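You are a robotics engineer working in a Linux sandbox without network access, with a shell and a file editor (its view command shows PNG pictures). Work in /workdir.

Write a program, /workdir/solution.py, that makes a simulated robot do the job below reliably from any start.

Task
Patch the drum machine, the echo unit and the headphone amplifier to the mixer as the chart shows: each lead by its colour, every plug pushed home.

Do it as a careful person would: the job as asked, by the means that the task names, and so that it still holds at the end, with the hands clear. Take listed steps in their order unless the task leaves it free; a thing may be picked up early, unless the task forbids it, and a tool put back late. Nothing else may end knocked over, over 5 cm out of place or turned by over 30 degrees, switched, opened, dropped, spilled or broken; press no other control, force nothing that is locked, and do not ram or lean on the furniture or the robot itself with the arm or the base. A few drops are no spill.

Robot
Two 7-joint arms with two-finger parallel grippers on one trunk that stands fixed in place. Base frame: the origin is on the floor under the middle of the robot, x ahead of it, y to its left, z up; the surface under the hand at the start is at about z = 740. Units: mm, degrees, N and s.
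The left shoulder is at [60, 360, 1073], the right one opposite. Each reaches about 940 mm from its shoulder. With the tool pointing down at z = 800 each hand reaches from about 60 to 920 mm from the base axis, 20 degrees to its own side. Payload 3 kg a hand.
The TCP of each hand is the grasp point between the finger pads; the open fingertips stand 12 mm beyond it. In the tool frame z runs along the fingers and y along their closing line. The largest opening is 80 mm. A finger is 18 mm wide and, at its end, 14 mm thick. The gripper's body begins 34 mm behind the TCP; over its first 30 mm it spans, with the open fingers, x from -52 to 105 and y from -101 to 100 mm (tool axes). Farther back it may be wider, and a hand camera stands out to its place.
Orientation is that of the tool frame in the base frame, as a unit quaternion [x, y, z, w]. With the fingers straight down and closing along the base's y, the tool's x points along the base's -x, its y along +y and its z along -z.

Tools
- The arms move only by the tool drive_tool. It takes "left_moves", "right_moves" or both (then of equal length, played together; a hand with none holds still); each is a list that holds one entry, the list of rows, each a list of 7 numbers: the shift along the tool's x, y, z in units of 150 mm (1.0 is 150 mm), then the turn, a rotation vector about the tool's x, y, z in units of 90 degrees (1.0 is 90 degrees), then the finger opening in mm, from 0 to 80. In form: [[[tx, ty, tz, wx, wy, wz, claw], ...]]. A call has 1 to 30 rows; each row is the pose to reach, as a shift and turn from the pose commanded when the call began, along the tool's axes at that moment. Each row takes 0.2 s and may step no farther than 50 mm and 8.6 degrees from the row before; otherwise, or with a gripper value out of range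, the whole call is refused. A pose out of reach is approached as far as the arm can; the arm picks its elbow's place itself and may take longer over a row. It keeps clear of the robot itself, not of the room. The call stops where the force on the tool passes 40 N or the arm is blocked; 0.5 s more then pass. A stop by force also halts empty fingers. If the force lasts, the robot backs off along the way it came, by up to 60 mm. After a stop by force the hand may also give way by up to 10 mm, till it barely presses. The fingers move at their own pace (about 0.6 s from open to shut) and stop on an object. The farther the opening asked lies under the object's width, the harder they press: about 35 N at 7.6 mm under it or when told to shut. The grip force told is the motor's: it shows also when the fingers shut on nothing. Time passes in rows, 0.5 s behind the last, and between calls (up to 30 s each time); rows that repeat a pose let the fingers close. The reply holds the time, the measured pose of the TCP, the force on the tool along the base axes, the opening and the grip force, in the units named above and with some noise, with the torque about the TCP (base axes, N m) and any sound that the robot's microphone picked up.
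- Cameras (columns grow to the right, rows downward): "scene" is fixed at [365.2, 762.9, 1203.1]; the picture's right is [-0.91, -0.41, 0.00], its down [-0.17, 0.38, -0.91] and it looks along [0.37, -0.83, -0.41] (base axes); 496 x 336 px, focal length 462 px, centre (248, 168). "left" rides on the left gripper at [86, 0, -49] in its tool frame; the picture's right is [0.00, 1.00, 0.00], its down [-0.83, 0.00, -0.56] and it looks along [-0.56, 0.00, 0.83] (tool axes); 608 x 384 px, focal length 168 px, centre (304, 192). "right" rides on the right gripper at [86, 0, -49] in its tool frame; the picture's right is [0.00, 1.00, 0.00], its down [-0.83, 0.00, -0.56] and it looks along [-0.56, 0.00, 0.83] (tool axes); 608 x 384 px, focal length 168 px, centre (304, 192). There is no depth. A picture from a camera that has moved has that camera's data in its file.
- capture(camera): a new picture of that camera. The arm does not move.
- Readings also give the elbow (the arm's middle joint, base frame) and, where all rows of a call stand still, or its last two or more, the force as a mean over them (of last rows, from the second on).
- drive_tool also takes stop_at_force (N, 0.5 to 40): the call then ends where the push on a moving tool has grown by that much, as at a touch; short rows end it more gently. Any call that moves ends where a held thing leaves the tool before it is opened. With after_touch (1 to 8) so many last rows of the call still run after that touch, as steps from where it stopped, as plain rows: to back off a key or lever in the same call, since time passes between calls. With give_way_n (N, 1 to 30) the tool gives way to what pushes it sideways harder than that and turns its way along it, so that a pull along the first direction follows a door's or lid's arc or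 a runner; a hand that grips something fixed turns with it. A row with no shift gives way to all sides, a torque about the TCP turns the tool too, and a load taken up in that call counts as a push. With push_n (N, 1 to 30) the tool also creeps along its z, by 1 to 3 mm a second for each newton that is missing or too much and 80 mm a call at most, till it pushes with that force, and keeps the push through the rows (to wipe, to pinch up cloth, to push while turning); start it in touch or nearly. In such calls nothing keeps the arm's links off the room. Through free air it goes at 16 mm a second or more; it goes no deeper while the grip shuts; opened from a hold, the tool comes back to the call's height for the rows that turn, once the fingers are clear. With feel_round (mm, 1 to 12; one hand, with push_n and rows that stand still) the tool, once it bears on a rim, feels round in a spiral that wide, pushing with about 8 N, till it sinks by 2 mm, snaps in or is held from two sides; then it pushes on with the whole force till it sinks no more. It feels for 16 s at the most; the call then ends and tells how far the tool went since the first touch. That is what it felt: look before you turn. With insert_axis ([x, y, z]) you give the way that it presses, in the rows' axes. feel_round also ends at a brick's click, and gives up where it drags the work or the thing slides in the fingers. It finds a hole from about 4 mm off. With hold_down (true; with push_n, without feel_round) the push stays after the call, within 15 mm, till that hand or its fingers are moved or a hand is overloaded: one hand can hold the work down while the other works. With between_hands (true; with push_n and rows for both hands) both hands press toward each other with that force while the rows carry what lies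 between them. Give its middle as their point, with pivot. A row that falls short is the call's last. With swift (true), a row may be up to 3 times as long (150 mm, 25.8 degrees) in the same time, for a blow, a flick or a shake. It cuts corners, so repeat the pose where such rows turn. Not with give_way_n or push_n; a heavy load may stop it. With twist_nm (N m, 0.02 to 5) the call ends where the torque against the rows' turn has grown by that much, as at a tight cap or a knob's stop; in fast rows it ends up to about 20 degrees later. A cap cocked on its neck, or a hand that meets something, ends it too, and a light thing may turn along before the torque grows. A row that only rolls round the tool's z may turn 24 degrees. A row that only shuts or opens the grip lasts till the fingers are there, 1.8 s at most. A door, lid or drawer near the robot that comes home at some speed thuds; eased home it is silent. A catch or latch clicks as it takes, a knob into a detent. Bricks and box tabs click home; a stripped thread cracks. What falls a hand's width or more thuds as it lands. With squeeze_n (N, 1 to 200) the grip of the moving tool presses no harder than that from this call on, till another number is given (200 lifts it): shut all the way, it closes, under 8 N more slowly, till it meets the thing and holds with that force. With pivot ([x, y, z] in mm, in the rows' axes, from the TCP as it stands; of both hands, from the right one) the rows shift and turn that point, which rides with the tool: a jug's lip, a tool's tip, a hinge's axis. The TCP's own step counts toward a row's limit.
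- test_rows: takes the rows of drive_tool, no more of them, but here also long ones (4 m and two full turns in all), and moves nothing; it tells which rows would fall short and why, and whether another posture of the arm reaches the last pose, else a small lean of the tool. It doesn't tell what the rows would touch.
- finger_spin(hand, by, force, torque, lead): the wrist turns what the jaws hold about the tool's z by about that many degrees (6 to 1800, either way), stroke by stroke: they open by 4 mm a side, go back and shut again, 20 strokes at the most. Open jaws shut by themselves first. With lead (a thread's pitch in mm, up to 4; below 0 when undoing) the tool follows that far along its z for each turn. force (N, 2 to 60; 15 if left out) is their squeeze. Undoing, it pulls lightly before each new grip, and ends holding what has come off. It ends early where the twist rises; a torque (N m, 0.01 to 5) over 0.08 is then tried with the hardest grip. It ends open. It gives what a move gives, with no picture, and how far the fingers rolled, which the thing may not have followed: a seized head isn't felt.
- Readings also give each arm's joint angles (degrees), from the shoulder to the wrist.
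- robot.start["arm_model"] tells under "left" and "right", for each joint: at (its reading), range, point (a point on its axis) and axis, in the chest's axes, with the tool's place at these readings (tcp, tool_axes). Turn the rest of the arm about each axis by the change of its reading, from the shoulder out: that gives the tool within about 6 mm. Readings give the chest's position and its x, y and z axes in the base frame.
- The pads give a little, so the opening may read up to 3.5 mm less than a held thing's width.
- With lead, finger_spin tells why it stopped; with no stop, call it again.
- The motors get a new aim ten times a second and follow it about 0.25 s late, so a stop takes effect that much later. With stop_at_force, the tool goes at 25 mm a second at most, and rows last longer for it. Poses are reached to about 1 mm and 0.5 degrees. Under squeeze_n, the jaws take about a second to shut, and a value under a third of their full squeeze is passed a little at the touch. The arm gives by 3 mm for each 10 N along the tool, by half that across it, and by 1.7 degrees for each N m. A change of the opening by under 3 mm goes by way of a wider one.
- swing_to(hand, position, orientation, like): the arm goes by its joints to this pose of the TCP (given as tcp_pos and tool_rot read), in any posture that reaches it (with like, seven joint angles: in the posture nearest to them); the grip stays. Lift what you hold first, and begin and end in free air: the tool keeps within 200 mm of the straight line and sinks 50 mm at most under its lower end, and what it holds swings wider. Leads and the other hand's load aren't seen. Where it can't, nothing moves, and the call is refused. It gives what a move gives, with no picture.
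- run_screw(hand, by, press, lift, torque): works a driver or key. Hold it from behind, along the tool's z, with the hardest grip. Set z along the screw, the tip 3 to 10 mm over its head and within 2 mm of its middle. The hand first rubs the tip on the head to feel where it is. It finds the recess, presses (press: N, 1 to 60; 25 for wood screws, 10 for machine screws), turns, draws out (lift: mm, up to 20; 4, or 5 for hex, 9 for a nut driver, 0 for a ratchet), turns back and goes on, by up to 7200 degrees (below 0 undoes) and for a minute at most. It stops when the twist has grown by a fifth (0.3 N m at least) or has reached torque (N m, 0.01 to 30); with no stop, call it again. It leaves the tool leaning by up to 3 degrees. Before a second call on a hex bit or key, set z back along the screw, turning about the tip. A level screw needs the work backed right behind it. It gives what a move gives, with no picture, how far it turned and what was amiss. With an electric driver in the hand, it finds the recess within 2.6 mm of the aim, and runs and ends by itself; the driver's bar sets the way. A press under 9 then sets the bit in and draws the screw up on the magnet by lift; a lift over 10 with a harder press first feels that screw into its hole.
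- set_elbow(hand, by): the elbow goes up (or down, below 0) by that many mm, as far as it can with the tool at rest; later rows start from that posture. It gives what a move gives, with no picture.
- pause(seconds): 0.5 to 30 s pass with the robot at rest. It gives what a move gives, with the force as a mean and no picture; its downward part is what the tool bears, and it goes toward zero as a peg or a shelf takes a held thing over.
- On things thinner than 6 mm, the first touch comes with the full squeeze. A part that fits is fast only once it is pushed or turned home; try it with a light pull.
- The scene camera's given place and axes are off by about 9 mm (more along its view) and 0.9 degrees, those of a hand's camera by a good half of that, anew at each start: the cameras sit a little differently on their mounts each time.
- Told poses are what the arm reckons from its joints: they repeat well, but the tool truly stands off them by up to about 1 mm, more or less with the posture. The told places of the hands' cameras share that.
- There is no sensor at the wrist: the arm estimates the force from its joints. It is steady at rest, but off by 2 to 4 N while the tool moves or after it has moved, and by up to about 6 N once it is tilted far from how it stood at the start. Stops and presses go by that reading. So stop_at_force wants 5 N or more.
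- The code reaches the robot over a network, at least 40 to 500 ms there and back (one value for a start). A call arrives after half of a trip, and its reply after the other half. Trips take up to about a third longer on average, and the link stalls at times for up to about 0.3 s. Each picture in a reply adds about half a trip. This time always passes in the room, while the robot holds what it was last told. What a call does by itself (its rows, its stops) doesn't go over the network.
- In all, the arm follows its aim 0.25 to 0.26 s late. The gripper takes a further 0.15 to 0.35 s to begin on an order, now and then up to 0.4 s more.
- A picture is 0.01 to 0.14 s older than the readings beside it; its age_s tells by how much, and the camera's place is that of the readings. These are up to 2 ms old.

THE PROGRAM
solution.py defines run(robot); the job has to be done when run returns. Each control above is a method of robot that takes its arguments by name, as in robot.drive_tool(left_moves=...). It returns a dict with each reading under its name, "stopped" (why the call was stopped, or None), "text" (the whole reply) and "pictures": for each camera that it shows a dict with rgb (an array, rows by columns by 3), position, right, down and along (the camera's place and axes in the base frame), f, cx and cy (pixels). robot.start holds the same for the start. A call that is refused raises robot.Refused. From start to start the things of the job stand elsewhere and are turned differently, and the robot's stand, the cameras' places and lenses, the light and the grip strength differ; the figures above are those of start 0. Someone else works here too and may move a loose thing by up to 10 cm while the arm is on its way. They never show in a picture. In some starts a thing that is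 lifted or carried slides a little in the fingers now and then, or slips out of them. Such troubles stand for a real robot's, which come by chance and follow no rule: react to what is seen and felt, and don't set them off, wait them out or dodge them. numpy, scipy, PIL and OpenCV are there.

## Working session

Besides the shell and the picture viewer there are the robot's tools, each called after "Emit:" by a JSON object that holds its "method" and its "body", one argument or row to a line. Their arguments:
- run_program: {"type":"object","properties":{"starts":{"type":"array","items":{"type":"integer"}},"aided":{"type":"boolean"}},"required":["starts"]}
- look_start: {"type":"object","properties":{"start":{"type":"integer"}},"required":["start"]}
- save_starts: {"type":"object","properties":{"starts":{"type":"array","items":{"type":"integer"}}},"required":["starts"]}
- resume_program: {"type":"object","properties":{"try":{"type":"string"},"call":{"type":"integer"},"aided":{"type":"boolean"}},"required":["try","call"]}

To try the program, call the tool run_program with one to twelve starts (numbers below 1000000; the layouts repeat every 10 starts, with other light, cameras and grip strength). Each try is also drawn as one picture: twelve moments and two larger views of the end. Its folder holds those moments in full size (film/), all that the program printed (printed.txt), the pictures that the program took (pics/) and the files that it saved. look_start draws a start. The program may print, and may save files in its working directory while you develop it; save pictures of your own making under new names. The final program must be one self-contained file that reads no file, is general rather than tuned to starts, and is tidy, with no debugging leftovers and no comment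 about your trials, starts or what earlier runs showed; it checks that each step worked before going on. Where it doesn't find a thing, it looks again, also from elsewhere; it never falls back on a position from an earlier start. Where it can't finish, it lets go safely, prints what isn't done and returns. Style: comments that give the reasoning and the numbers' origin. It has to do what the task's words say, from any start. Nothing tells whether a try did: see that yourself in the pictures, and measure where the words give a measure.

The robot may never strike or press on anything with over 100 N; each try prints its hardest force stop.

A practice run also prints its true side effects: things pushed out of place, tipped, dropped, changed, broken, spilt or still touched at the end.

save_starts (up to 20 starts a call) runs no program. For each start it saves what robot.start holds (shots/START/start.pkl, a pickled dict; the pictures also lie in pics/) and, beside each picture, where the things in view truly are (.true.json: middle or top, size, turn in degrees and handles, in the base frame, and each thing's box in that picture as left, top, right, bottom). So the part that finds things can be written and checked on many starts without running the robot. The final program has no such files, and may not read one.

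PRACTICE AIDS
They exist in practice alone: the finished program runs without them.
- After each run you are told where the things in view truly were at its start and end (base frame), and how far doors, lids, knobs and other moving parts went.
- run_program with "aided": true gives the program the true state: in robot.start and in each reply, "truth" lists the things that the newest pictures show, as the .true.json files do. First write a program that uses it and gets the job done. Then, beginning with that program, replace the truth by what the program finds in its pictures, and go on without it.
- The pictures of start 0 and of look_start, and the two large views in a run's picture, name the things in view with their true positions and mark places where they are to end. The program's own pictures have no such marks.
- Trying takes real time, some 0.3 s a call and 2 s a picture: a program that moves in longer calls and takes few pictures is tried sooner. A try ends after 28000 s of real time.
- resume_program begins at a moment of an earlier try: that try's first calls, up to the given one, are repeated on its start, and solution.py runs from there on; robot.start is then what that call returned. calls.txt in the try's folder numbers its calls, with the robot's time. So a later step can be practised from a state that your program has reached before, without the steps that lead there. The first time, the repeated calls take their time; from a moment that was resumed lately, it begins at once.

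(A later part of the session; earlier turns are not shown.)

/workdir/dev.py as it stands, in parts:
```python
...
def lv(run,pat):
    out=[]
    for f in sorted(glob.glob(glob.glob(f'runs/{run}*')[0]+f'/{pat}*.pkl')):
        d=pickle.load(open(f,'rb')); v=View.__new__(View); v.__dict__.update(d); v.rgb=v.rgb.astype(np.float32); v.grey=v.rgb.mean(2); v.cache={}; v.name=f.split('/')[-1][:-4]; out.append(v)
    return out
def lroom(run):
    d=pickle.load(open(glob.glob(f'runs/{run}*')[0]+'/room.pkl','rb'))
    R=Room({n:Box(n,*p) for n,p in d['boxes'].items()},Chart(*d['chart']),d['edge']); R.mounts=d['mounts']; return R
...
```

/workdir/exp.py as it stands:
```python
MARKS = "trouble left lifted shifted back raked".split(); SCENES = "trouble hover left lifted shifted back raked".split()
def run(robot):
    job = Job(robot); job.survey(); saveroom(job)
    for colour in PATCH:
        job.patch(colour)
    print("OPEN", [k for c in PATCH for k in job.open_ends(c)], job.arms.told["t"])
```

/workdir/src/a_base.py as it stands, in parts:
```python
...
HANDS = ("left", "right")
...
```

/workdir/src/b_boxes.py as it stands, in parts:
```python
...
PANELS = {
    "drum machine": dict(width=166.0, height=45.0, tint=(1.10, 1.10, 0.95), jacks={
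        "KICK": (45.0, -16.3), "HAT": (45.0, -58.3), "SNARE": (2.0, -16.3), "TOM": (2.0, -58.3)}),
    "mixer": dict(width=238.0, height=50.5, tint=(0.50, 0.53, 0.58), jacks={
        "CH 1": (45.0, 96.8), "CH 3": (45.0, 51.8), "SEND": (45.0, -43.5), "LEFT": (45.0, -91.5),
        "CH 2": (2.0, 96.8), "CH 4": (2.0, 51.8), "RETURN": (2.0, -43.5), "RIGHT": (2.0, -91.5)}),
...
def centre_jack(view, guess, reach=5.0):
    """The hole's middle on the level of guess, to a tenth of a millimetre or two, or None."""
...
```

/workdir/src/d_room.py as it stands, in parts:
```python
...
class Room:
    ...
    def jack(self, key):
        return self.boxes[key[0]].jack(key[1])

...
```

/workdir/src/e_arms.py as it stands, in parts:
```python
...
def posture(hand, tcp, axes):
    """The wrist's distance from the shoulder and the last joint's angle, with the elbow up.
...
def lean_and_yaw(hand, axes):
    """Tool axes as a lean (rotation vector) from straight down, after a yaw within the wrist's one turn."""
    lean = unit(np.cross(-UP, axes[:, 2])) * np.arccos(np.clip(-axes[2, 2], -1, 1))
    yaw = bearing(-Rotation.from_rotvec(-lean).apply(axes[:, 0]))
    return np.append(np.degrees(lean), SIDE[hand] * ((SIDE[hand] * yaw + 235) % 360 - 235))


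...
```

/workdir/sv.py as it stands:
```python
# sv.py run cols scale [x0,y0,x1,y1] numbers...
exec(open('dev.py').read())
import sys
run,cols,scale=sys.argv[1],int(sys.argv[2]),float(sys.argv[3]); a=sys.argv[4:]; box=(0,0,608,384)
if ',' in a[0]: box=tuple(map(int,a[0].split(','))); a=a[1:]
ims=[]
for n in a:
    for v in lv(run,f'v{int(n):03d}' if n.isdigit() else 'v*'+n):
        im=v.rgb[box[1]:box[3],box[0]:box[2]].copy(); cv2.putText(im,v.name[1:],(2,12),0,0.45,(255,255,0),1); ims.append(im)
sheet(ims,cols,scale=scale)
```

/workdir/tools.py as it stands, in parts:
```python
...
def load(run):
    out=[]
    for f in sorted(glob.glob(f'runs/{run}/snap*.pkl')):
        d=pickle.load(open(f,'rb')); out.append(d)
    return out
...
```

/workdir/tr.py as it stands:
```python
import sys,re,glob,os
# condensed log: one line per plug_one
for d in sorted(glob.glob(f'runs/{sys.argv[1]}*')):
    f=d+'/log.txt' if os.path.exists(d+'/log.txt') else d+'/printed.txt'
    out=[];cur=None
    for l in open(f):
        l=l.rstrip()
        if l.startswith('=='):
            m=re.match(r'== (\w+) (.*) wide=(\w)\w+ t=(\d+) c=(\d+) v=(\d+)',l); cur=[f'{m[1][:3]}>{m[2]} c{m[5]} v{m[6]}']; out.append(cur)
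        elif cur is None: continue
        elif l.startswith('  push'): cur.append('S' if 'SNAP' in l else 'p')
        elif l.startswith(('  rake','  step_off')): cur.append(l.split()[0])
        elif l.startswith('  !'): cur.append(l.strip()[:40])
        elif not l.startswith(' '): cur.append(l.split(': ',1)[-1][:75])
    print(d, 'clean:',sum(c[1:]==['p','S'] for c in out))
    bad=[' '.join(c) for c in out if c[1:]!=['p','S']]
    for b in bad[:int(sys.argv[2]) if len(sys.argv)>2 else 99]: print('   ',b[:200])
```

```bash
cd /workdir; sed -i "s/c\[1:\]==\['p','S'\]/c[1:] in OK/; s/c\[1:\]!=\['p','S'\]/c[1:] not in OK/; 2a OK=(['p','S'],['p','S','p'],['S','p'])" tr.py; python tr.py 013 9 | grep -v "stands on" | cut -c1-170; grep -h "push" runs/013_start6/printed.txt | head -24 | cut -c1-130; grep -A1 -E "^(221|222|223|224) " runs/013_start0/calls.txt | cut -c1-200 | head
```

```text
runs/013_start0 clean: 2
    yel>HAT c25 v16 the yellow plug lies where the hand cannot get at it
    yel>HAT c42 v22 rake stopped in row 2 (left hand): the force on the tool passed its limit at 40 
    red>KICK c209 v59 the left hand fell short of [776.  14. 920.] the left hand fell short of [785. 106. 990.]
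    red>KICK c225 v64 the left hand fell short of [790. 387. 920.] the left hand fell short of [ 785.  109. 1016.]
    red>KICK c235 v66 the left hand fell short of [790. 387. 920.] the left hand fell short of [ 784.  112. 1035.]
    red>KICK c245 v68 the left hand fell short of [776.  14. 920.] the left hand fell short of [786. 107. 990.]
    red>KICK c261 v73 the left hand fell short of [790. 387. 920.] the left hand fell short of [ 785.  110. 1017.]
    red>KICK c271 v75 the left hand fell short of [790. 387. 920.] the left hand fell short of [ 785.  114. 1039.]
    red>KICK c281 v77 the left hand fell short of [776.  14. 920.] the left hand fell short of [785. 106. 989.]
runs/013_start1 clean: 4
    red>KICK c128 v30 step_off
    red>KICK c152 v37 step_off
    red>KICK c176 v44 step_off
    red>KICK c200 v51 KICK of the drum machine is not in sight
    red>KICK c261 v62 KICK of the drum machine is not in sight
    red>KICK c330 v81 KICK of the drum machine is not in sight ! heard: thud 676.6
    red>KICK c407 v100 KICK of the drum machine is not in sight
    red>KICK c480 v119 KICK of the drum machine is not in sight ! heard: thud, thud, thud 926.2
    gre>CH 4 c611 v146 p S the left hand fell short of [631. -49. 838.]
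runs/013_start4 clean: 12
    gre>TOM c242 v44 rake the left hand fell short of [869. 287. 768.]
    gre>TOM c264 v50 rake stopped in row 8 (left hand): the arm was blocked (forearm on something out
    ora>SNARE c420 v86 p S the left hand fell short of [664. 223. 832.]
    blu>SEND c599 v117 p S the right hand fell short of [672. -49. 836.]
    pin>LEFT c824 v146 p S the right hand fell short of [669. -96. 838.]
    bla>RIGHT c928 v161 the black plug is not as it seemed from afar
    bla>RIGHT c945 v167 the right hand fell short of [780. -95. 980.] the right hand fell short of [ 780. -111. 1050.]
    bla>RIGHT c973 v178 the right hand fell short of [780. -95. 980.] the right hand fell short of [ 781. -109. 1051.]
    bla>RIGHT c1001 v189 the right hand fell short of [780. -95. 980.] the right hand fell short of [ 779. -107. 1049.]
runs/013_start6 clean: 7
    yel>CH 3 c76 v24 rake
    gre>CH 4 c295 v55 p p p p S p
    blu>IN c479 v76 the fingers did not shut on the blue barrel alone
    blu>IN c505 v84 the fingers did not shut on the blue barrel alone
    blu>IN c547 v100 the fingers did not shut on the blue barrel alone
    blu>IN c589 v116 the fingers did not shut on the blue barrel alone
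    blu>IN c631 v132 the fingers did not shut on the blue barrel alone
    blu>IN c673 v148 the fingers did not shut on the blue barrel alone
    blu>IN c715 v164 the fingers did not shut on the blue barrel alone
runs/013_start7 clean: 8
    yel>CH 3 c74 v24 rake
    gre>CH 4 c296 v55 rake
    blu>IN c458 v78 the left hand fell short of [ 744. -174. 1106.]
    blu>IN c490 v86 the left hand fell short of [ 745. -174. 1105.]
    blu>IN c538 v102 the left hand fell short of [ 744. -175. 1105.]
    blu>IN c586 v118 the left hand fell short of [ 745. -174. 1105.]
    blu>IN c634 v134 the left hand fell short of [ 745. -174. 1106.]
    blu>IN c682 v150 the right hand fell short of [ 760. -202. 1109.]
    blu>IN c726 v166 the right hand fell short of [ 676. -570.  856.]
runs/013_start8 clean: 8
    yel>CH 3 c76 v24 the left hand fell short of [ 761.    3. 1037.]
    blu>IN c484 v86 the left hand fell short of [ 744. -174. 1106.]
  push [-0.3 -0.3 12.9] [-1.5, -2.3, -0.8] stopped in row 9 (left hand): the force on the tool changed   t=120 c=69
  push [-3.3 -0.5 -1.2] [1.5, -1.7, -0.8] stopped in row 2 (left hand): it sank and bears again, or is SNAP t=126 c=70
  push [-3.3 -0.5 -1.2] [-5.0, 2.1, 13.1]   t=127 c=71
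  push [ 1.  -0.5 13. ] [-0.4, -1.7, 0.9] stopped in row 9 (left hand): the force on the tool changed   t=232 c=130
  push [-2.6 -1.4 -1. ] [0.5, -1.6, 1.2] stopped in row 2 (left hand): it sank and bears again, or is SNAP t=238 c=131
  push [-2.6 -1.4 -1. ] [-4.9, 2.8, 14.2]   t=239 c=132
  push [ 0.7  0.2 11.9] [-1.8, -0.1, -0.3] stopped in row 9 (left hand): the force on the tool changed   t=337 c=182
  push [-2.3 -1.1 -2. ] [0.7, -0.6, -1.1] stopped in row 2 (left hand): it sank and bears again, or is SNAP t=343 c=183
  push [-2.3 -1.1 -2. ] [-5.1, 2.2, 13.6]   t=344 c=184
  push [-0.5 -1.3 10. ] [-2.5, 0.9, 3.0]   t=427 c=230
  push [-1.9 -1.1 -2.6] [-1.9, -1.3, 0.3] stopped in row 2 (left hand): it sank and bears again, or is SNAP t=431 c=231
  push [-1.9 -1.1 -2.7] [-6.0, 2.8, 13.5]   t=433 c=232
  push [-0.2  1.2 15.4] [-1.9, -1.6, 0.3] stopped in row 8 (left hand): the force on the tool changed   t=538 c=288
  push [-2.7 -0.4  1.6] [0.2, -1.4, -1.1] stopped in row 2 (left hand): it sank and bears again, or is SNAP t=543 c=289
  push [-2.7 -0.4  1.6] [0.7, -0.2, -0.4] stopped in row 5 (left hand): the force on the tool changed   t=545 c=290
  push [0.  0.1 9.1] [-1.4, -0.2, 3.5]   t=633 c=339
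  push [ 0.  -0.1  9.1] [-0.8, 0.4, 1.3] stopped in row 7 (left hand): the force on the tool changed   t=635 c=340
  push [-0.5 -0.9  5.8] [-3.9, 1.6, 14.6]   t=642 c=344
  push [ 0.1  0.1 14.4] [0.0, 0.6, -0.4] stopped in row 9 (left hand): the force on the tool changed   t=689 c=370
  push [-2.3 -1.   0.5] [0.2, -2.0, 0.4] stopped in row 2 (left hand): it sank and bears again, or is SNAP t=694 c=371
  push [-2.3 -1.1  0.5] [-0.3, -1.3, 1.4] stopped in row 5 (left hand): the force on the tool changed   t=696 c=372
  push [-0.  -0.6 11.4] [-0.6, -0.8, -0.3] stopped in row 10 (left hand): the force on the tool changed  t=795 c=425
  push [-3.4 -0.8 -2.8] [0.1, -1.8, -0.5] stopped in row 2 (left hand): it sank and bears again, or is SNAP t=801 c=426
  push [-3.5 -0.8 -2.8] [-5.6, 0.8, 15.1]   t=802 c=427
221 349.2 s drive_tool
222 350.8 s drive_tool
223 352.2 s drive_tool
224 353.9 s drive_tool
225 355.4 s drive_tool
```

```bash
cd /workdir; cat > t14.py <<'E'
exec(open('dev.py').read())
import sys
np.set_printoptions(precision=0)
for a in sys.argv[1:]:
    run,n=a.split(':'); v=lv(run,f'v{int(n):03d}')[0]; t=v.told
    for h in HANDS:
        p=np.array(t[h+'_tcp_pos']); R=Rotation.from_quat(t[h+'_tool_rot']).as_matrix()
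        print(a,v.name[5:] if h=='left' else '',h[0],p,lean_and_yaw(h,R),'q',np.array(t[h+'_joint angles']),'elb',np.array(t[h+'_elbow']),np.array(posture(h,p,R)))
E
python - <<'E'
import pickle
s=pickle.load(open('/workdir/shots/0/start.pkl','rb'))
for h in('left','right'):
    m=s['arm_model'][h]; print(h,[ (j['range']) for j in (m['joints'] if 'joints' in m else m)])
print(s['arm_model']['left'])
E
python t14.py 013_start0:60 013_start0:62 013_start0:63 013_start0:65 013_start7:85 013_start4:177 013_start1:535 013_start4:49 013_start8:29; cat kin.py | head -50
```

```text
013_start0:60 l_scan l [791. 389. 919.] [-0.  0.  0.  0.] q [ 143.  -55. -128.   77.  -44.   69.   19.] elb [ 330.  482. 1211.] [646.  -2.]
013_start0:60  r [ 480. -449. 1078.] [ 0. -0.  0. -0.] q [ -6. -21.  -6. 139.  -2.  61. -10.] elb [  24. -364. 1398.] [403. -12.]
013_start0:62 l_scan l [790. 147. 918.] [ 0. -0.  0.  0.] q [ 164.  -65. -120.   65.  -54.   76.   37.] elb [ 372.  377. 1169.] [674.  17.]
013_start0:62  r [ 480. -450. 1078.] [ 0. -0.  0. -0.] q [ -6. -21.  -6. 139.  -2.  61. -10.] elb [  24. -365. 1398.] [403. -12.]
013_start0:63 l_trouble l [785. 107. 920.] [ 0. -0.  0.  0.] q [164. -84. -91.  60. -85.  92.  43.] elb [ 385.  369. 1105.] [682.  19.]
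013_start0:63  r [ 480. -450. 1078.] [ 0. -0.  0. -0.] q [ -6. -21.  -6. 139.  -2.  61. -10.] elb [  24. -364. 1398.] [403. -12.]
013_start0:65 l_trouble l [785. 109. 946.] [ 0. -0.  0.  0.] q [164. -82. -90.  59. -83.  94.  43.] elb [ 384.  368. 1116.] [683.  19.]
013_start0:65  r [ 480. -450. 1080.] [-0. -0.  0. -0.] q [ -6. -21.  -6. 139.  -2.  61. -10.] elb [  23. -364. 1397.] [402. -12.]
013_start7:85 l_trouble l [ 736. -136. 1111.] [-76. -16.   0. 102.] q [164. -78. -97.  82. -17.  15. 118.] elb [ 382.  369. 1130.] [635.  76.]
013_start7:85  r [ 750. -202. 1108.] [ 12.   2.  -0. 102.] q [-30.  46.  65.  71. -29.  83. -75.] elb [ 315. -423. 1267.] [664. -93.]
013_start4:177 l_trouble l [ 480.  450. 1079.] [ 0.  0. -0.  0.] q [  7. -22. -17. 139.  -7.  62.  -6.] elb [  19.  390. 1396.] [403. -12.]
013_start4:177  r [ 780. -110.  980.] [-0.  0.  0. -0.] q [164. -77. -92.  58. -78.  95.  42.] elb [ 380. -366. 1139.] [686.  19.]
013_start1:535 l_trouble l [ 480.  449. 1081.] [-0. -0.  0.  0.] q [ 64. -53. -62. 136. -45.  80.  25.] elb [  23.  598. 1294.] [403. -12.]
013_start1:535  r [ 742. -585.  980.] [ -0.   0.   0. 221.] q [ 116.  -85.  -80.   76.  -88.  100. -209.] elb [ 270. -607. 1114.] [640. 120.]
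013_start4:49 l_trouble l [866. 288. 756.] [  -7.  -39.    0. -190.] q [  -1.   66.    7.   79.   -6.   -4. -185.] elb [ 382.  354. 1126.] [ 647. -199.]
013_start4:49  r [ 479. -450. 1080.] [ 0. -0.  0. -0.] q [-18. -21.   5. 140.   2.  61. -14.] elb [  27. -341. 1397.] [402. -12.]
013_start8:29 l_trouble l [ 789.   14. 1027.] [-19.  -7.   0. 120.] q [ 56.  68. -76.  58.  84.  84. 119.] elb [ 295.  156. 1173.] [ 684. -222.]
013_start8:29  r [ 481. -451. 1080.] [-0. -0.  0. -0.] q [-11. -21.  -1. 139.  -0.  61. -12.] elb [  26. -355. 1398.] [404. -12.]
import numpy as np,pickle
from scipy.spatial.transform import Rotation as Rot
from lib0 import *
st=pickle.load(open('shots/0/start.pkl','rb'))
def rodr(a,t):
    K=np.array([[0,-a[2],a[1]],[a[2],0,-a[0]],[-a[1],a[0],0]]); return np.eye(3)+np.sin(t)*K+(1-np.cos(t))*K@K
class Arm:
    def __init__(s,st,h):
        m=st['arm_model'][h]; c=np.array(st['chest position']); s.q0=np.radians(m['at']); s.lim=np.radians(m['range'])
        s.P=np.array(m['point'])+c; s.A=np.array([unit(a) for a in m['axis']]); s.t=np.array(m['tcp'])+c; s.R=np.array(m['tool_axes']).T
    def fk(s,q):
        R=np.eye(3);t=np.zeros(3);P=[];A=[]
        for i in range(7):
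            p=R@s.P[i]+t;a=R@s.A[i];P.append(p);A.append(a)
            Q=rodr(a,q[i]-s.q0[i]);R=Q@R;t=Q@(t-p)+p
        return R@s.t+t,R@s.R,np.array(P),np.array(A)
if __name__=='__main__':
    for h in('left','right'):
        a=Arm(st,h); p,R,P,A=a.fk(np.zeros(7)); print(h,p,R,P,A,sep='\n')
    print(ori(0,0,-80))Traceback (most recent call last):
  File "<stdin>", line 4, in <module>
TypeError: string indices must be integers, not 'str'
```

```bash
cd /workdir; python - <<'E'
exec(open('dev.py').read())
s=pickle.load(open('/workdir/shots/0/start.pkl','rb'))
print(s['arm_model']['left']['range'],s['arm_model']['right']['range'])
np.set_printoptions(precision=0)
for v in lv('013_start4','v0[1-6]')[5:36]:
    t=v.told; print(v.name[1:12].ljust(12),np.array(t['left_tcp_pos']),np.array(t['left_joint angles']).astype(int),np.array(t['right_joint angles'])[:3].astype(int))
E
python t14.py 013_start4:58 013_start4:59 | cut -c1-150; grep -h "blocked" runs/013_start4/printed.txt | cut -c1-250;  grep -h -B3 "passed its limit" runs/013_start[06]/printed.txt | cut -c1-250
```

```text
[[-164.0, 164.0], [-99.0, 99.0], [-164.0, 164.0], [6.0, 174.0], [-164.0, 164.0], [-33.0, 179.0], [-209.0, 119.0]] [[-164.0, 164.0], [-99.0, 99.0], [-164.0, 164.0], [6.0, 174.0], [-164.0, 164.0], [-33.0, 179.0], [-209.0, 119.0]]
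015_l_surve  [740. 348. 929.] [ 0 31  0 95  0 53  1] [15 38  3]
016_r_surve  [740. 348. 929.] [ 0 31  0 95  0 53  1] [15 38  3]
017_l_scan   [791. 445. 920.] [-4 42 -2 78  2 59 -7] [ -2 -21  -9]
018_l_scan   [790. 336. 920.] [ 2 41 -1 79  1 59  1] [ -2 -21  -9]
019_l_scan   [790. 205. 919.] [11 44  0 74  0 60 12] [ -2 -21  -9]
020_l_scan   [790.  65. 920.] [21 56  1 53 -1 70 22] [ -2 -21  -9]
021_l_take   [843. 388. 860.] [  5  60 -13  55  12  64  81] [ -2 -21  -9]
022_l_take   [841. 388. 795.] [  4  66 -12  55  13  59  81] [ -2 -21  -9]
023_l_aim    [708. 174. 842.] [ 18  34  -3 113 -16  11  28] [ -6 -20  -5]
024_l_left   [659. 178. 924.] [ 20  18  -4 125 -15  15  28] [ -6 -20  -5]
025_l_scan   [791. 416. 919.] [-2 42 -2 78  2 59 -5] [ -6 -20  -5]
026_l_scan   [790. 305. 919.] [ 5 41 -1 79  1 59  3] [ -6 -20  -5]
027_l_take   [841. 285. 858.] [ 16  64 -18  49   7  69 103] [ -6 -20  -5]
028_l_take   [840. 295. 797.] [ 15  70 -17  48   7  65 103] [ -6 -20  -5]
029_l_aim    [691.  46. 847.] [ 31  37  -5 105 -17  16  38] [ -9 -20  -2]
030_l_left   [644.  50. 929.] [ 34  22  -6 116 -18  21  39] [ -9 -20  -2]
031_l_scan   [790. 489. 919.] [  4  45 -19  75  15  61 -17] [ -9 -20  -2]
032_l_scan   [790. 377. 920.] [ 12  43 -18  78  14  60  -8] [ -9 -20  -2]
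033_l_scan   [790. 248. 921.] [ 21  44 -17  76  14  60   1] [ -9 -20  -2]
034_l_scan   [790. 107. 919.] [ 27  53 -14  61  12  67  13] [ -9 -20  -2]
035_l_take   [756. 400. 860.] [ 22  45 -32  90  28  52  72] [ -9 -20  -2]
036_l_take   [756. 400. 794.] [ 20  52 -29  88  31  47  71] [ -9 -20  -2]
037_l_aim    [709. 218. 841.] [ 25  34 -12 116   9   8   4] [-15 -20   3]
038_l_left   [662. 218. 925.] [ 34  18 -20 127   3  13   9] [-15 -20   3]
039_l_scan   [791. 457. 921.] [  7  45 -20  76  16  61 -15] [-15 -20   3]
040_l_scan   [790. 347. 919.] [ 15  43 -19  79  14  59  -6] [-15 -20   3]
041_l_take   [729. 389. 859.] [ 28  42 -36  97  31  49  88] [-15 -20   3]
042_l_take   [729. 390. 796.] [ 25  49 -32  96  34  45  86] [-15 -20   3]
043_l_aim    [695.  90. 847.] [ 38  36 -15 110   2  13  20] [-17 -21   5]
044_l_left   [647.  94. 929.] [ 46  21 -21 121  -2  17  24] [-17 -21   5]
045_l_scan   [790. 446. 920.] [ 17  47 -33  77  27  63 -20] [-17 -21   5]
013_start4:58 l_scan l [662. 368. 980.] [-0.  0.  0. -0.] q [  3.  15.  -4. 113.   2.  52.  -2.] elb [ 221.  357. 1357.] [527.  -1.]
013_start4:58  r [ 480. -450. 1079.] [ 0. -0.  0. -0.] q [-17. -21.   5. 140.   2.  61. -14.] elb [  27. -343. 1397.] [402. -12.]
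013_start4:59 l_scan l [659. 497. 979.] [ 0. -0.  0.  0.] q [ -5.  17.  -8. 111.   3.  52. -15.] elb [ 227.  387. 1352.] [537. -13.]
013_start4:59  r [ 480. -450. 1079.] [ 0. -0.  0. -0.] q [-17. -21.   5. 140.   2.  61. -14.] elb [  27. -343. 1397.] [402. -12.]
green lead: stopped in row 8 (left hand): the arm was blocked (forearm on something outside); the commanded pose is now the measured one
  plugs [925.6 246.2 746. ] b74 z0.00 s0.80; [810.9 -62.2 746. ] b-109 z0.00 s0.62; plans t=83 c=66
  rake left [866.2  40.4 751.9] [ 0.5 -0.2 -0.8] [-66.1  22.9  -0. ]
  [v035_l_raked t=104 c=70 w=0.0 F=[5.4, -1.9, 5.0]]
yellow lead: stopped in row 2 (left hand): the force on the tool passed its limit at 40 N (the readings are from after the stop); the commanded pose is now the measured one
```

```bash
cd /workdir; cat > t15.py <<'E'
exec(open('dev.py').read())
np.set_printoptions(precision=1)
ims=[]
for s in (0,1,4,6,7,8):
    run=f'013_start{s}'; R=lroom(run); V=lv(run,'v0*_aim')[:4]
    print(s,'mount',R.mounts['left'],'z',[round(b.middle[2],1) for b in R.boxes.values()])
    for v in V:
        near=[t for t in v.truth if 'jack plug' in t['name'] and np.linalg.norm(np.array(t['centre'])-v.tcp)<25]
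        key=min(((n,l) for n in PANELS for l in PANELS[n]['jacks']),key=lambda k:np.linalg.norm(R.jack(k)-v.tcp))
        h=centre_jack(v,R.jack(key),9)
        print('  ',key[1],'model',R.jack(key),'seen',h,'inhand',[np.array(t['centre'])-v.tcp for t in near],[(t['yaw'],t['tilt']) for t in near])
E
python t15.py; grep -h "push" runs/013_start[4781]/printed.txt | grep SNAP | cut -c8-25 | tr '\n' ' '
```

```text
0 mount [-1.3 -1.9  2.7  0.  -0.4 -0.4] z [np.float64(789.4), np.float64(785.1), np.float64(784.4), np.float64(784.5)]
   HAT model [699.9  74.8 785.1] seen [695.5  75.1 785.1] inhand [array([ 0.6, -1.2, -9.9])] [(41.0, 1)]
   CH 3 model [690.5 -53.4 789.4] seen [691.4 -53.4 789.4] inhand [array([ 1. , -1.2, -7.1])] [(85.0, 1)]
1 mount [ 3.4  1.5 -3.3  0.5  0.3 -0.6] z [np.float64(790.4), np.float64(786.0), np.float64(785.5), np.float64(785.4)]
   HAT model [694.5  65.1 786. ] seen [694.8  65.1 786. ] inhand [array([ 0.1, -0.9, -9.2])] [(-88.0, 0)]
   CH 3 model [684.6 -49.2 790.4] seen [684.5 -49.5 790.4] inhand [array([-0.1, -1.4, -7.9])] [(93.0, 0)]
   SNARE model [650.7 106.3 786. ] seen None inhand [array([ -0.1,  -0.4, -10.4])] [(-88.0, 1)]
   SNARE model [650.7 106.3 786. ] seen None inhand [array([ -0.9,  -1.6, -10.1])] [(-74.0, 1)]
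4 mount [-4.9  1.4  5.3 -0.2 -0.1 -0.2] z [np.float64(785.7), np.float64(790.6), np.float64(785.5), np.float64(785.3)]
   HAT model [707.9 175.5 785.5] seen [707.6 175.6 785.5] inhand [array([-1.1, -0.5, -7.9])] [(-92.0, 1)]
   CH 3 model [691.6  45.3 790.6] seen [691.   45.  790.6] inhand [array([-0.9, -0.6, -9. ])] [(131.0, 1)]
   KICK model [709.9 217.5 785.5] seen [709.5 217.3 785.5] inhand [array([-1.7, -0.6, -9.4])] [(-92.0, 1)]
   CH 1 model [695.4  90.1 790.6] seen [694.9  90.1 790.6] inhand [array([-1.6,  0.4, -8.1])] [(85.0, 1)]
6 mount [ 0.8  3.8 -7.   0.1 -0.3  0.2] z [np.float64(785.8), np.float64(791.1), np.float64(785.8), np.float64(785.5)]
   HAT model [694.4  71.7 785.8] seen [694.7  71.5 785.8] inhand [array([ 1.7, -0.5, -7.6])] [(-97.0, 1)]
   CH 3 model [698.7 -51.7 791.1] seen [698.4 -51.4 791.1] inhand [array([ 1.5,  0.6, -8.5])] [(136.0, 1)]
   KICK model [700.1 113.3 785.8] seen [700.1 113.5 785.8] inhand [array([ 1.2,  0.9, -7.4])] [(-97.0, 1)]
   CH 1 model [697.8  -6.7 791.1] seen [697.2  -6.5 791.1] inhand [array([ 1.6,  0. , -6.2])] [(92.0, 1)]
7 mount [-2.9  2.5 11.5  0.3 -0.3  0.6] z [np.float64(790.3), np.float64(785.3), np.float64(785.1), np.float64(785.2)]
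   HAT model [693.3  20.6 785.3] seen [692.6  20.7 785.3] inhand [array([ 2. ,  0.6, -7. ])] [(-85.0, 0)]
   CH 3 model [685.  -99.8 790.3] seen [684.5 -99.3 790.3] inhand [array([ 1.4,  0.7, -8.1])] [(135.0, 1)]
   KICK model [690.7  62.5 785.3] seen [690.7  62.7 785.3] inhand [array([ 1.6,  1.1, -7.9])] [(-41.0, 1)]
   CH 1 model [685.  -54.8 790.3] seen [684.8 -54.4 790.3] inhand [array([ 2.7,  0. , -7.8])] [(-90.0, 1)]
8 mount [-0.1 -2.3 -0.8 -0.6  0.4  0. ] z [np.float64(786.1), np.float64(790.6), np.float64(785.5), np.float64(785.6)]
   HAT model [678.9  70.5 786.1] seen [678.2  70.5 786.1] inhand [array([ 1.1, -1. , -9. ])] [(-95.0, 1)]
   CH 3 model [684.8 -49.7 790.6] seen [684.2 -49.7 790.6] inhand [array([  0.7,  -0.3, -11. ])] [(93.0, 0)]
   KICK model [682.9 112.3 786.1] seen [681.5 114.  786.1] inhand [array([ 0.4, -0.7, -8.1])] [(-95.0, 1)]
   CH 1 model [684.8  -4.7 790.6] seen [685.   -4.5 790.6] inhand [array([ 0.4, -0.7, -8.3])] [(91.0, 0)]
[ 0.6  0.  -0.2] [ [ 1.   0.2 -0.7] [ [ 1.5  0.3 -0.6] [ [1.2 0.3 0.4] [-2. [1.9 0.3 0.4] [2.2 [0.4 0.1 1. ] [-6. [ 1.4 -0.4 -0.4] [ [ 1.7  0.  -0.3] [ [ 2.6 -0.4  0.4] [ [ 2.   0.  -0.4] [ [1.  0.1 2.7] [0.5 [ 1.4 -0.2 -1.3] [ [ 1.8 -0.1 -0.3] [ [ 1.  -0.6  0.2] [ [ 0.9 -0.9 -0.2] [ [ 0.3 -0.7 -1. ] [ [ 1.5 -0.9  0.2] [ [ 1.4 -0.8  0.5] [ [ 0.9 -0.6 -0.8] [ [ 0.7 -0.5  0.2] [ [ 1.6 -0.6 -0.4] [ [-1.1 -1.2 -1.9] [ [-1.2 -1.1  0.1] [ [-1.3 -0.9 -0.4] [ [-1.6 -0.9 -0.1] [ [-2.4 -1.5 -1.6] [ [-1.4 -0.6 -2.6] [ [-2.6 -1.6 -1.7] [ [-1.4 -1.1 -0.3] [ [ 0.6  0.3 -0.5] [ [1.  0.3 2.5] [0.7 [ 0.5  0.4 -0.7] [ [-0.3  0.2 -0. ] [ [-0.1 -0.2 -1. ] [ [-0.3  0.6 -1. ] [ [ 0.5  0.4 -2. ] [ [-0.5  0.3 -0.1] [ 
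```

```bash
cd /workdir; sed -n '/== red KICK/,$p' runs/013_start1/printed.txt | head -24 | cut -c1-190; cd runs/013_start1; python ../../crop.py ../../v/a.png 1.9 $(for f in $(ls s0*.png | sed -n '5,7p;8,10p;14,16p'); do echo $f 130 150 400 330; done); ls s0*.png | sed -n '5,16p' | tr '\n' ' '; cat ../../crop.py
```

```text
== red KICK wide=False t=219 c=128 v=30
  step_off left drum machine 33.0
  [v035_l_lifted t=240 c=140 w=11.2 F=[-1.9, 2.3, -10.0]] (array([ 3.3, -0.6,  7.9]), -88.0, 0)
  [v036_l_shifted t=243 c=143 w=11.2 F=[1.0, -0.9, -8.4]] (array([ 3.2, -0.2,  7.6]), -89.0, 1)
  [v037_l_back t=248 c=147 w=11.2 F=[-5.1, 0.0, 12.5]] (array([ 3.3, -0.2,  8.1]), -88.0, 1)
== red KICK wide=False t=252 c=152 v=37
  step_off left drum machine 24.0
  [v042_l_lifted t=273 c=164 w=11.2 F=[-2.0, 2.3, -10.6]] (array([2.7, 0. , 7.9]), -88.0, 0)
  [v043_l_shifted t=275 c=167 w=11.2 F=[3.7, -3.1, -8.2]] (array([ 2.1, -0.2,  7.7]), -89.0, 1)
  [v044_l_back t=279 c=171 w=11.2 F=[-4.4, 0.2, 13.1]] (array([ 2.5, -0.3,  8.4]), -88.0, 0)
== red KICK wide=False t=284 c=176 v=44
  step_off left drum machine 13.0
  [v049_l_lifted t=305 c=188 w=11.2 F=[-1.7, 2.1, -11.2]] (array([ 2. , -0.5,  8.1]), -88.0, 0)
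  [v050_l_shifted t=307 c=191 w=11.2 F=[-0.3, -0.9, -9.9]] (array([ 2.6, -0.7,  7.3]), -88.0, 1)
  [v051_l_back t=311 c=195 w=11.2 F=[-1.4, -1.1, -2.0]] (array([ 2.6, -0.1,  7.6]), -88.0, 0)
== red KICK wide=False t=316 c=200 v=51
  plugs [666.1 272.1 746. ] b112 z0.00 s0.86; [736.5 -50.  746.3] b-81 z0.40 s0.71; plans 1.9 [666.1 272.1 753.5] [  0.  -0.   0. 104.]; t=325 c=208
  carry left ('drum machine', 'KICK') [803.5 262.1 786. ]
red lead: KICK of the drum machine is not in sight
  [v061_l_trouble t=404 c=250 w=11.2 F=[0.4, 0.2, -0.8]] (array([ 4.2, -0.5,  9. ]), -102.0, 1)
  [v062_r_trouble t=404 c=250 w=30.4 F=[0.2, 0.6, 0.8]]
== red KICK wide=True t=422 c=261 v=62
  plugs [785.1 201.  746. ] b-95 z0.00 s0.95; [807.3 259.7 747.1] b-5 z-0.07 s0.81; plans 1.3 [785.9 201.4 756.6] [-10.   5.   0. -95.]; 1.9 [807.3 259.7 753.5] [ 0. -0.  0. -5.]; t=455 c=28
  carry left ('drum machine', 'KICK') [803.5 262.1 786. ]
s035_lifted.png s036_shifted.png s037_back.png s042_lifted.png s043_shifted.png s044_back.png s049_lifted.png s050_shifted.png s051_back.png s057_hover.png s062_trouble.png s076_hover.png import sys,cv2,numpy as np
# crop.py out scale file x0 y0 x1 y1 [file x0 ...]
out=sys.argv[1];sc=float(sys.argv[2]);a=sys.argv[3:]
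ims=[]
for i in range(0,len(a),5):
    x0,y0,x1,y1=map(int,a[i+1:i+5]); ims.append(cv2.resize(cv2.imread(a[i])[y0:y1,x0:x1],None,fx=sc,fy=sc,interpolation=cv2.INTER_CUBIC))
h=max(i.shape[0] for i in ims)
cv2.imwrite(out,np.hstack([np.pad(i,((0,h-i.shape[0]),(0,4),(0,0))) for i in ims]))
```

```bash
cd /workdir; python sv.py 013_start1 4 0.65 31 32 35 36 37 38 39 42 45 46 52 53
```

```text
(no output)
```

View /workdir/v/a.png

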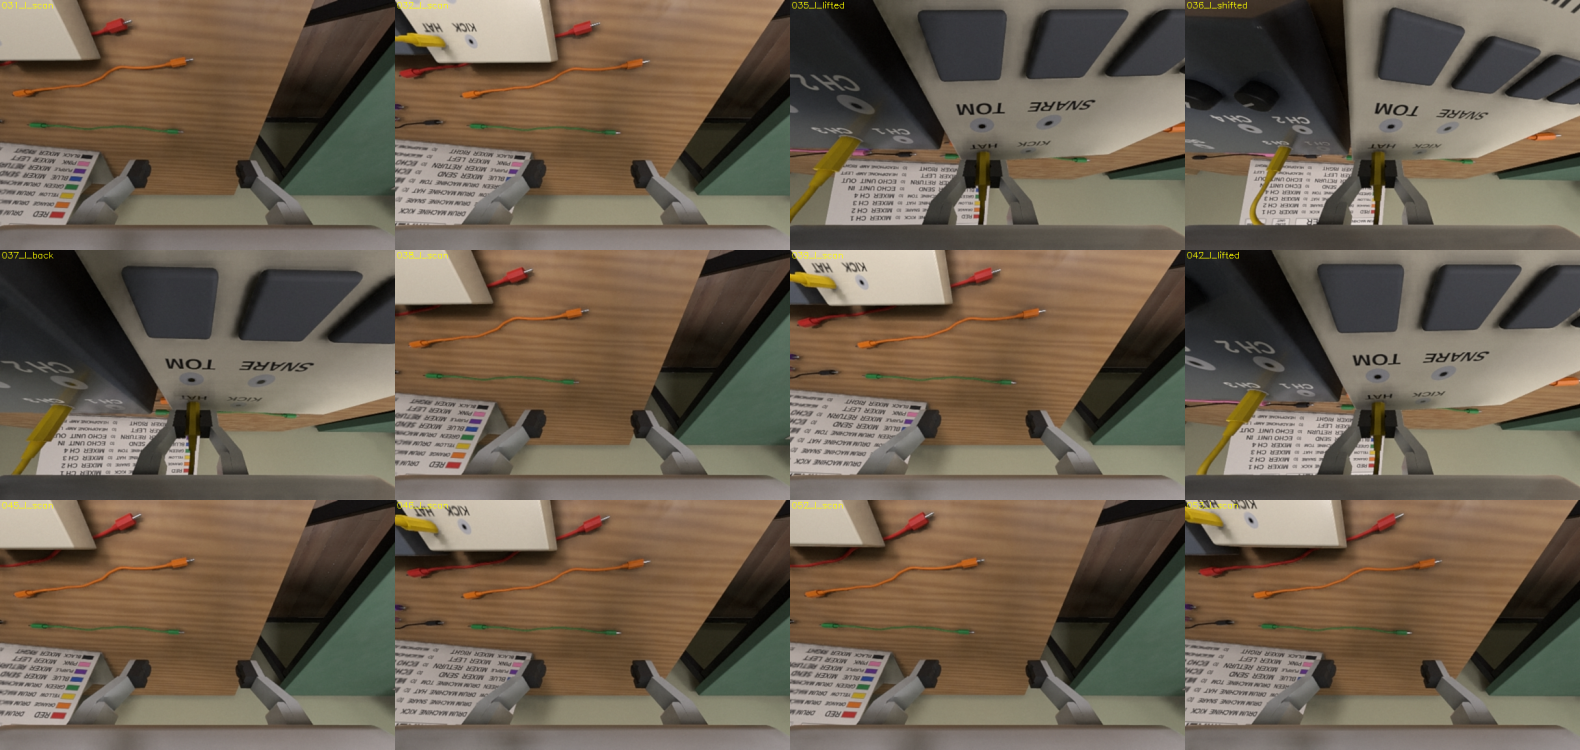

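```bash
cd /workdir; ls; wc -l src/*.py z_dev.py exp.py
```

```text
__pycache__
build.sh
cal.pkl
cal0.pkl
cal0.py
crop.py
dev.py
exp.py
kin.py
lib0.py
mont.py
pics
plugs.pkl
runs
shots
solution.py
src
start0
sv.py
t1.py
t10.py
t11.py
t12.py
t13.py
t14.py
t15.py
t2.py
t3.py
t4.py
t5.py
t6.py
t7.py
t8.py
t9.py
tools.py
tr.py
v
z_dev.py
   93 src/a_base.py
  176 src/b_boxes.py
  224 src/c_leads.py
   76 src/d_room.py
  134 src/e_arms.py
  116 src/f_grasp.py
  408 src/g_job.py
   70 z_dev.py
    6 exp.py
 1303 total
```

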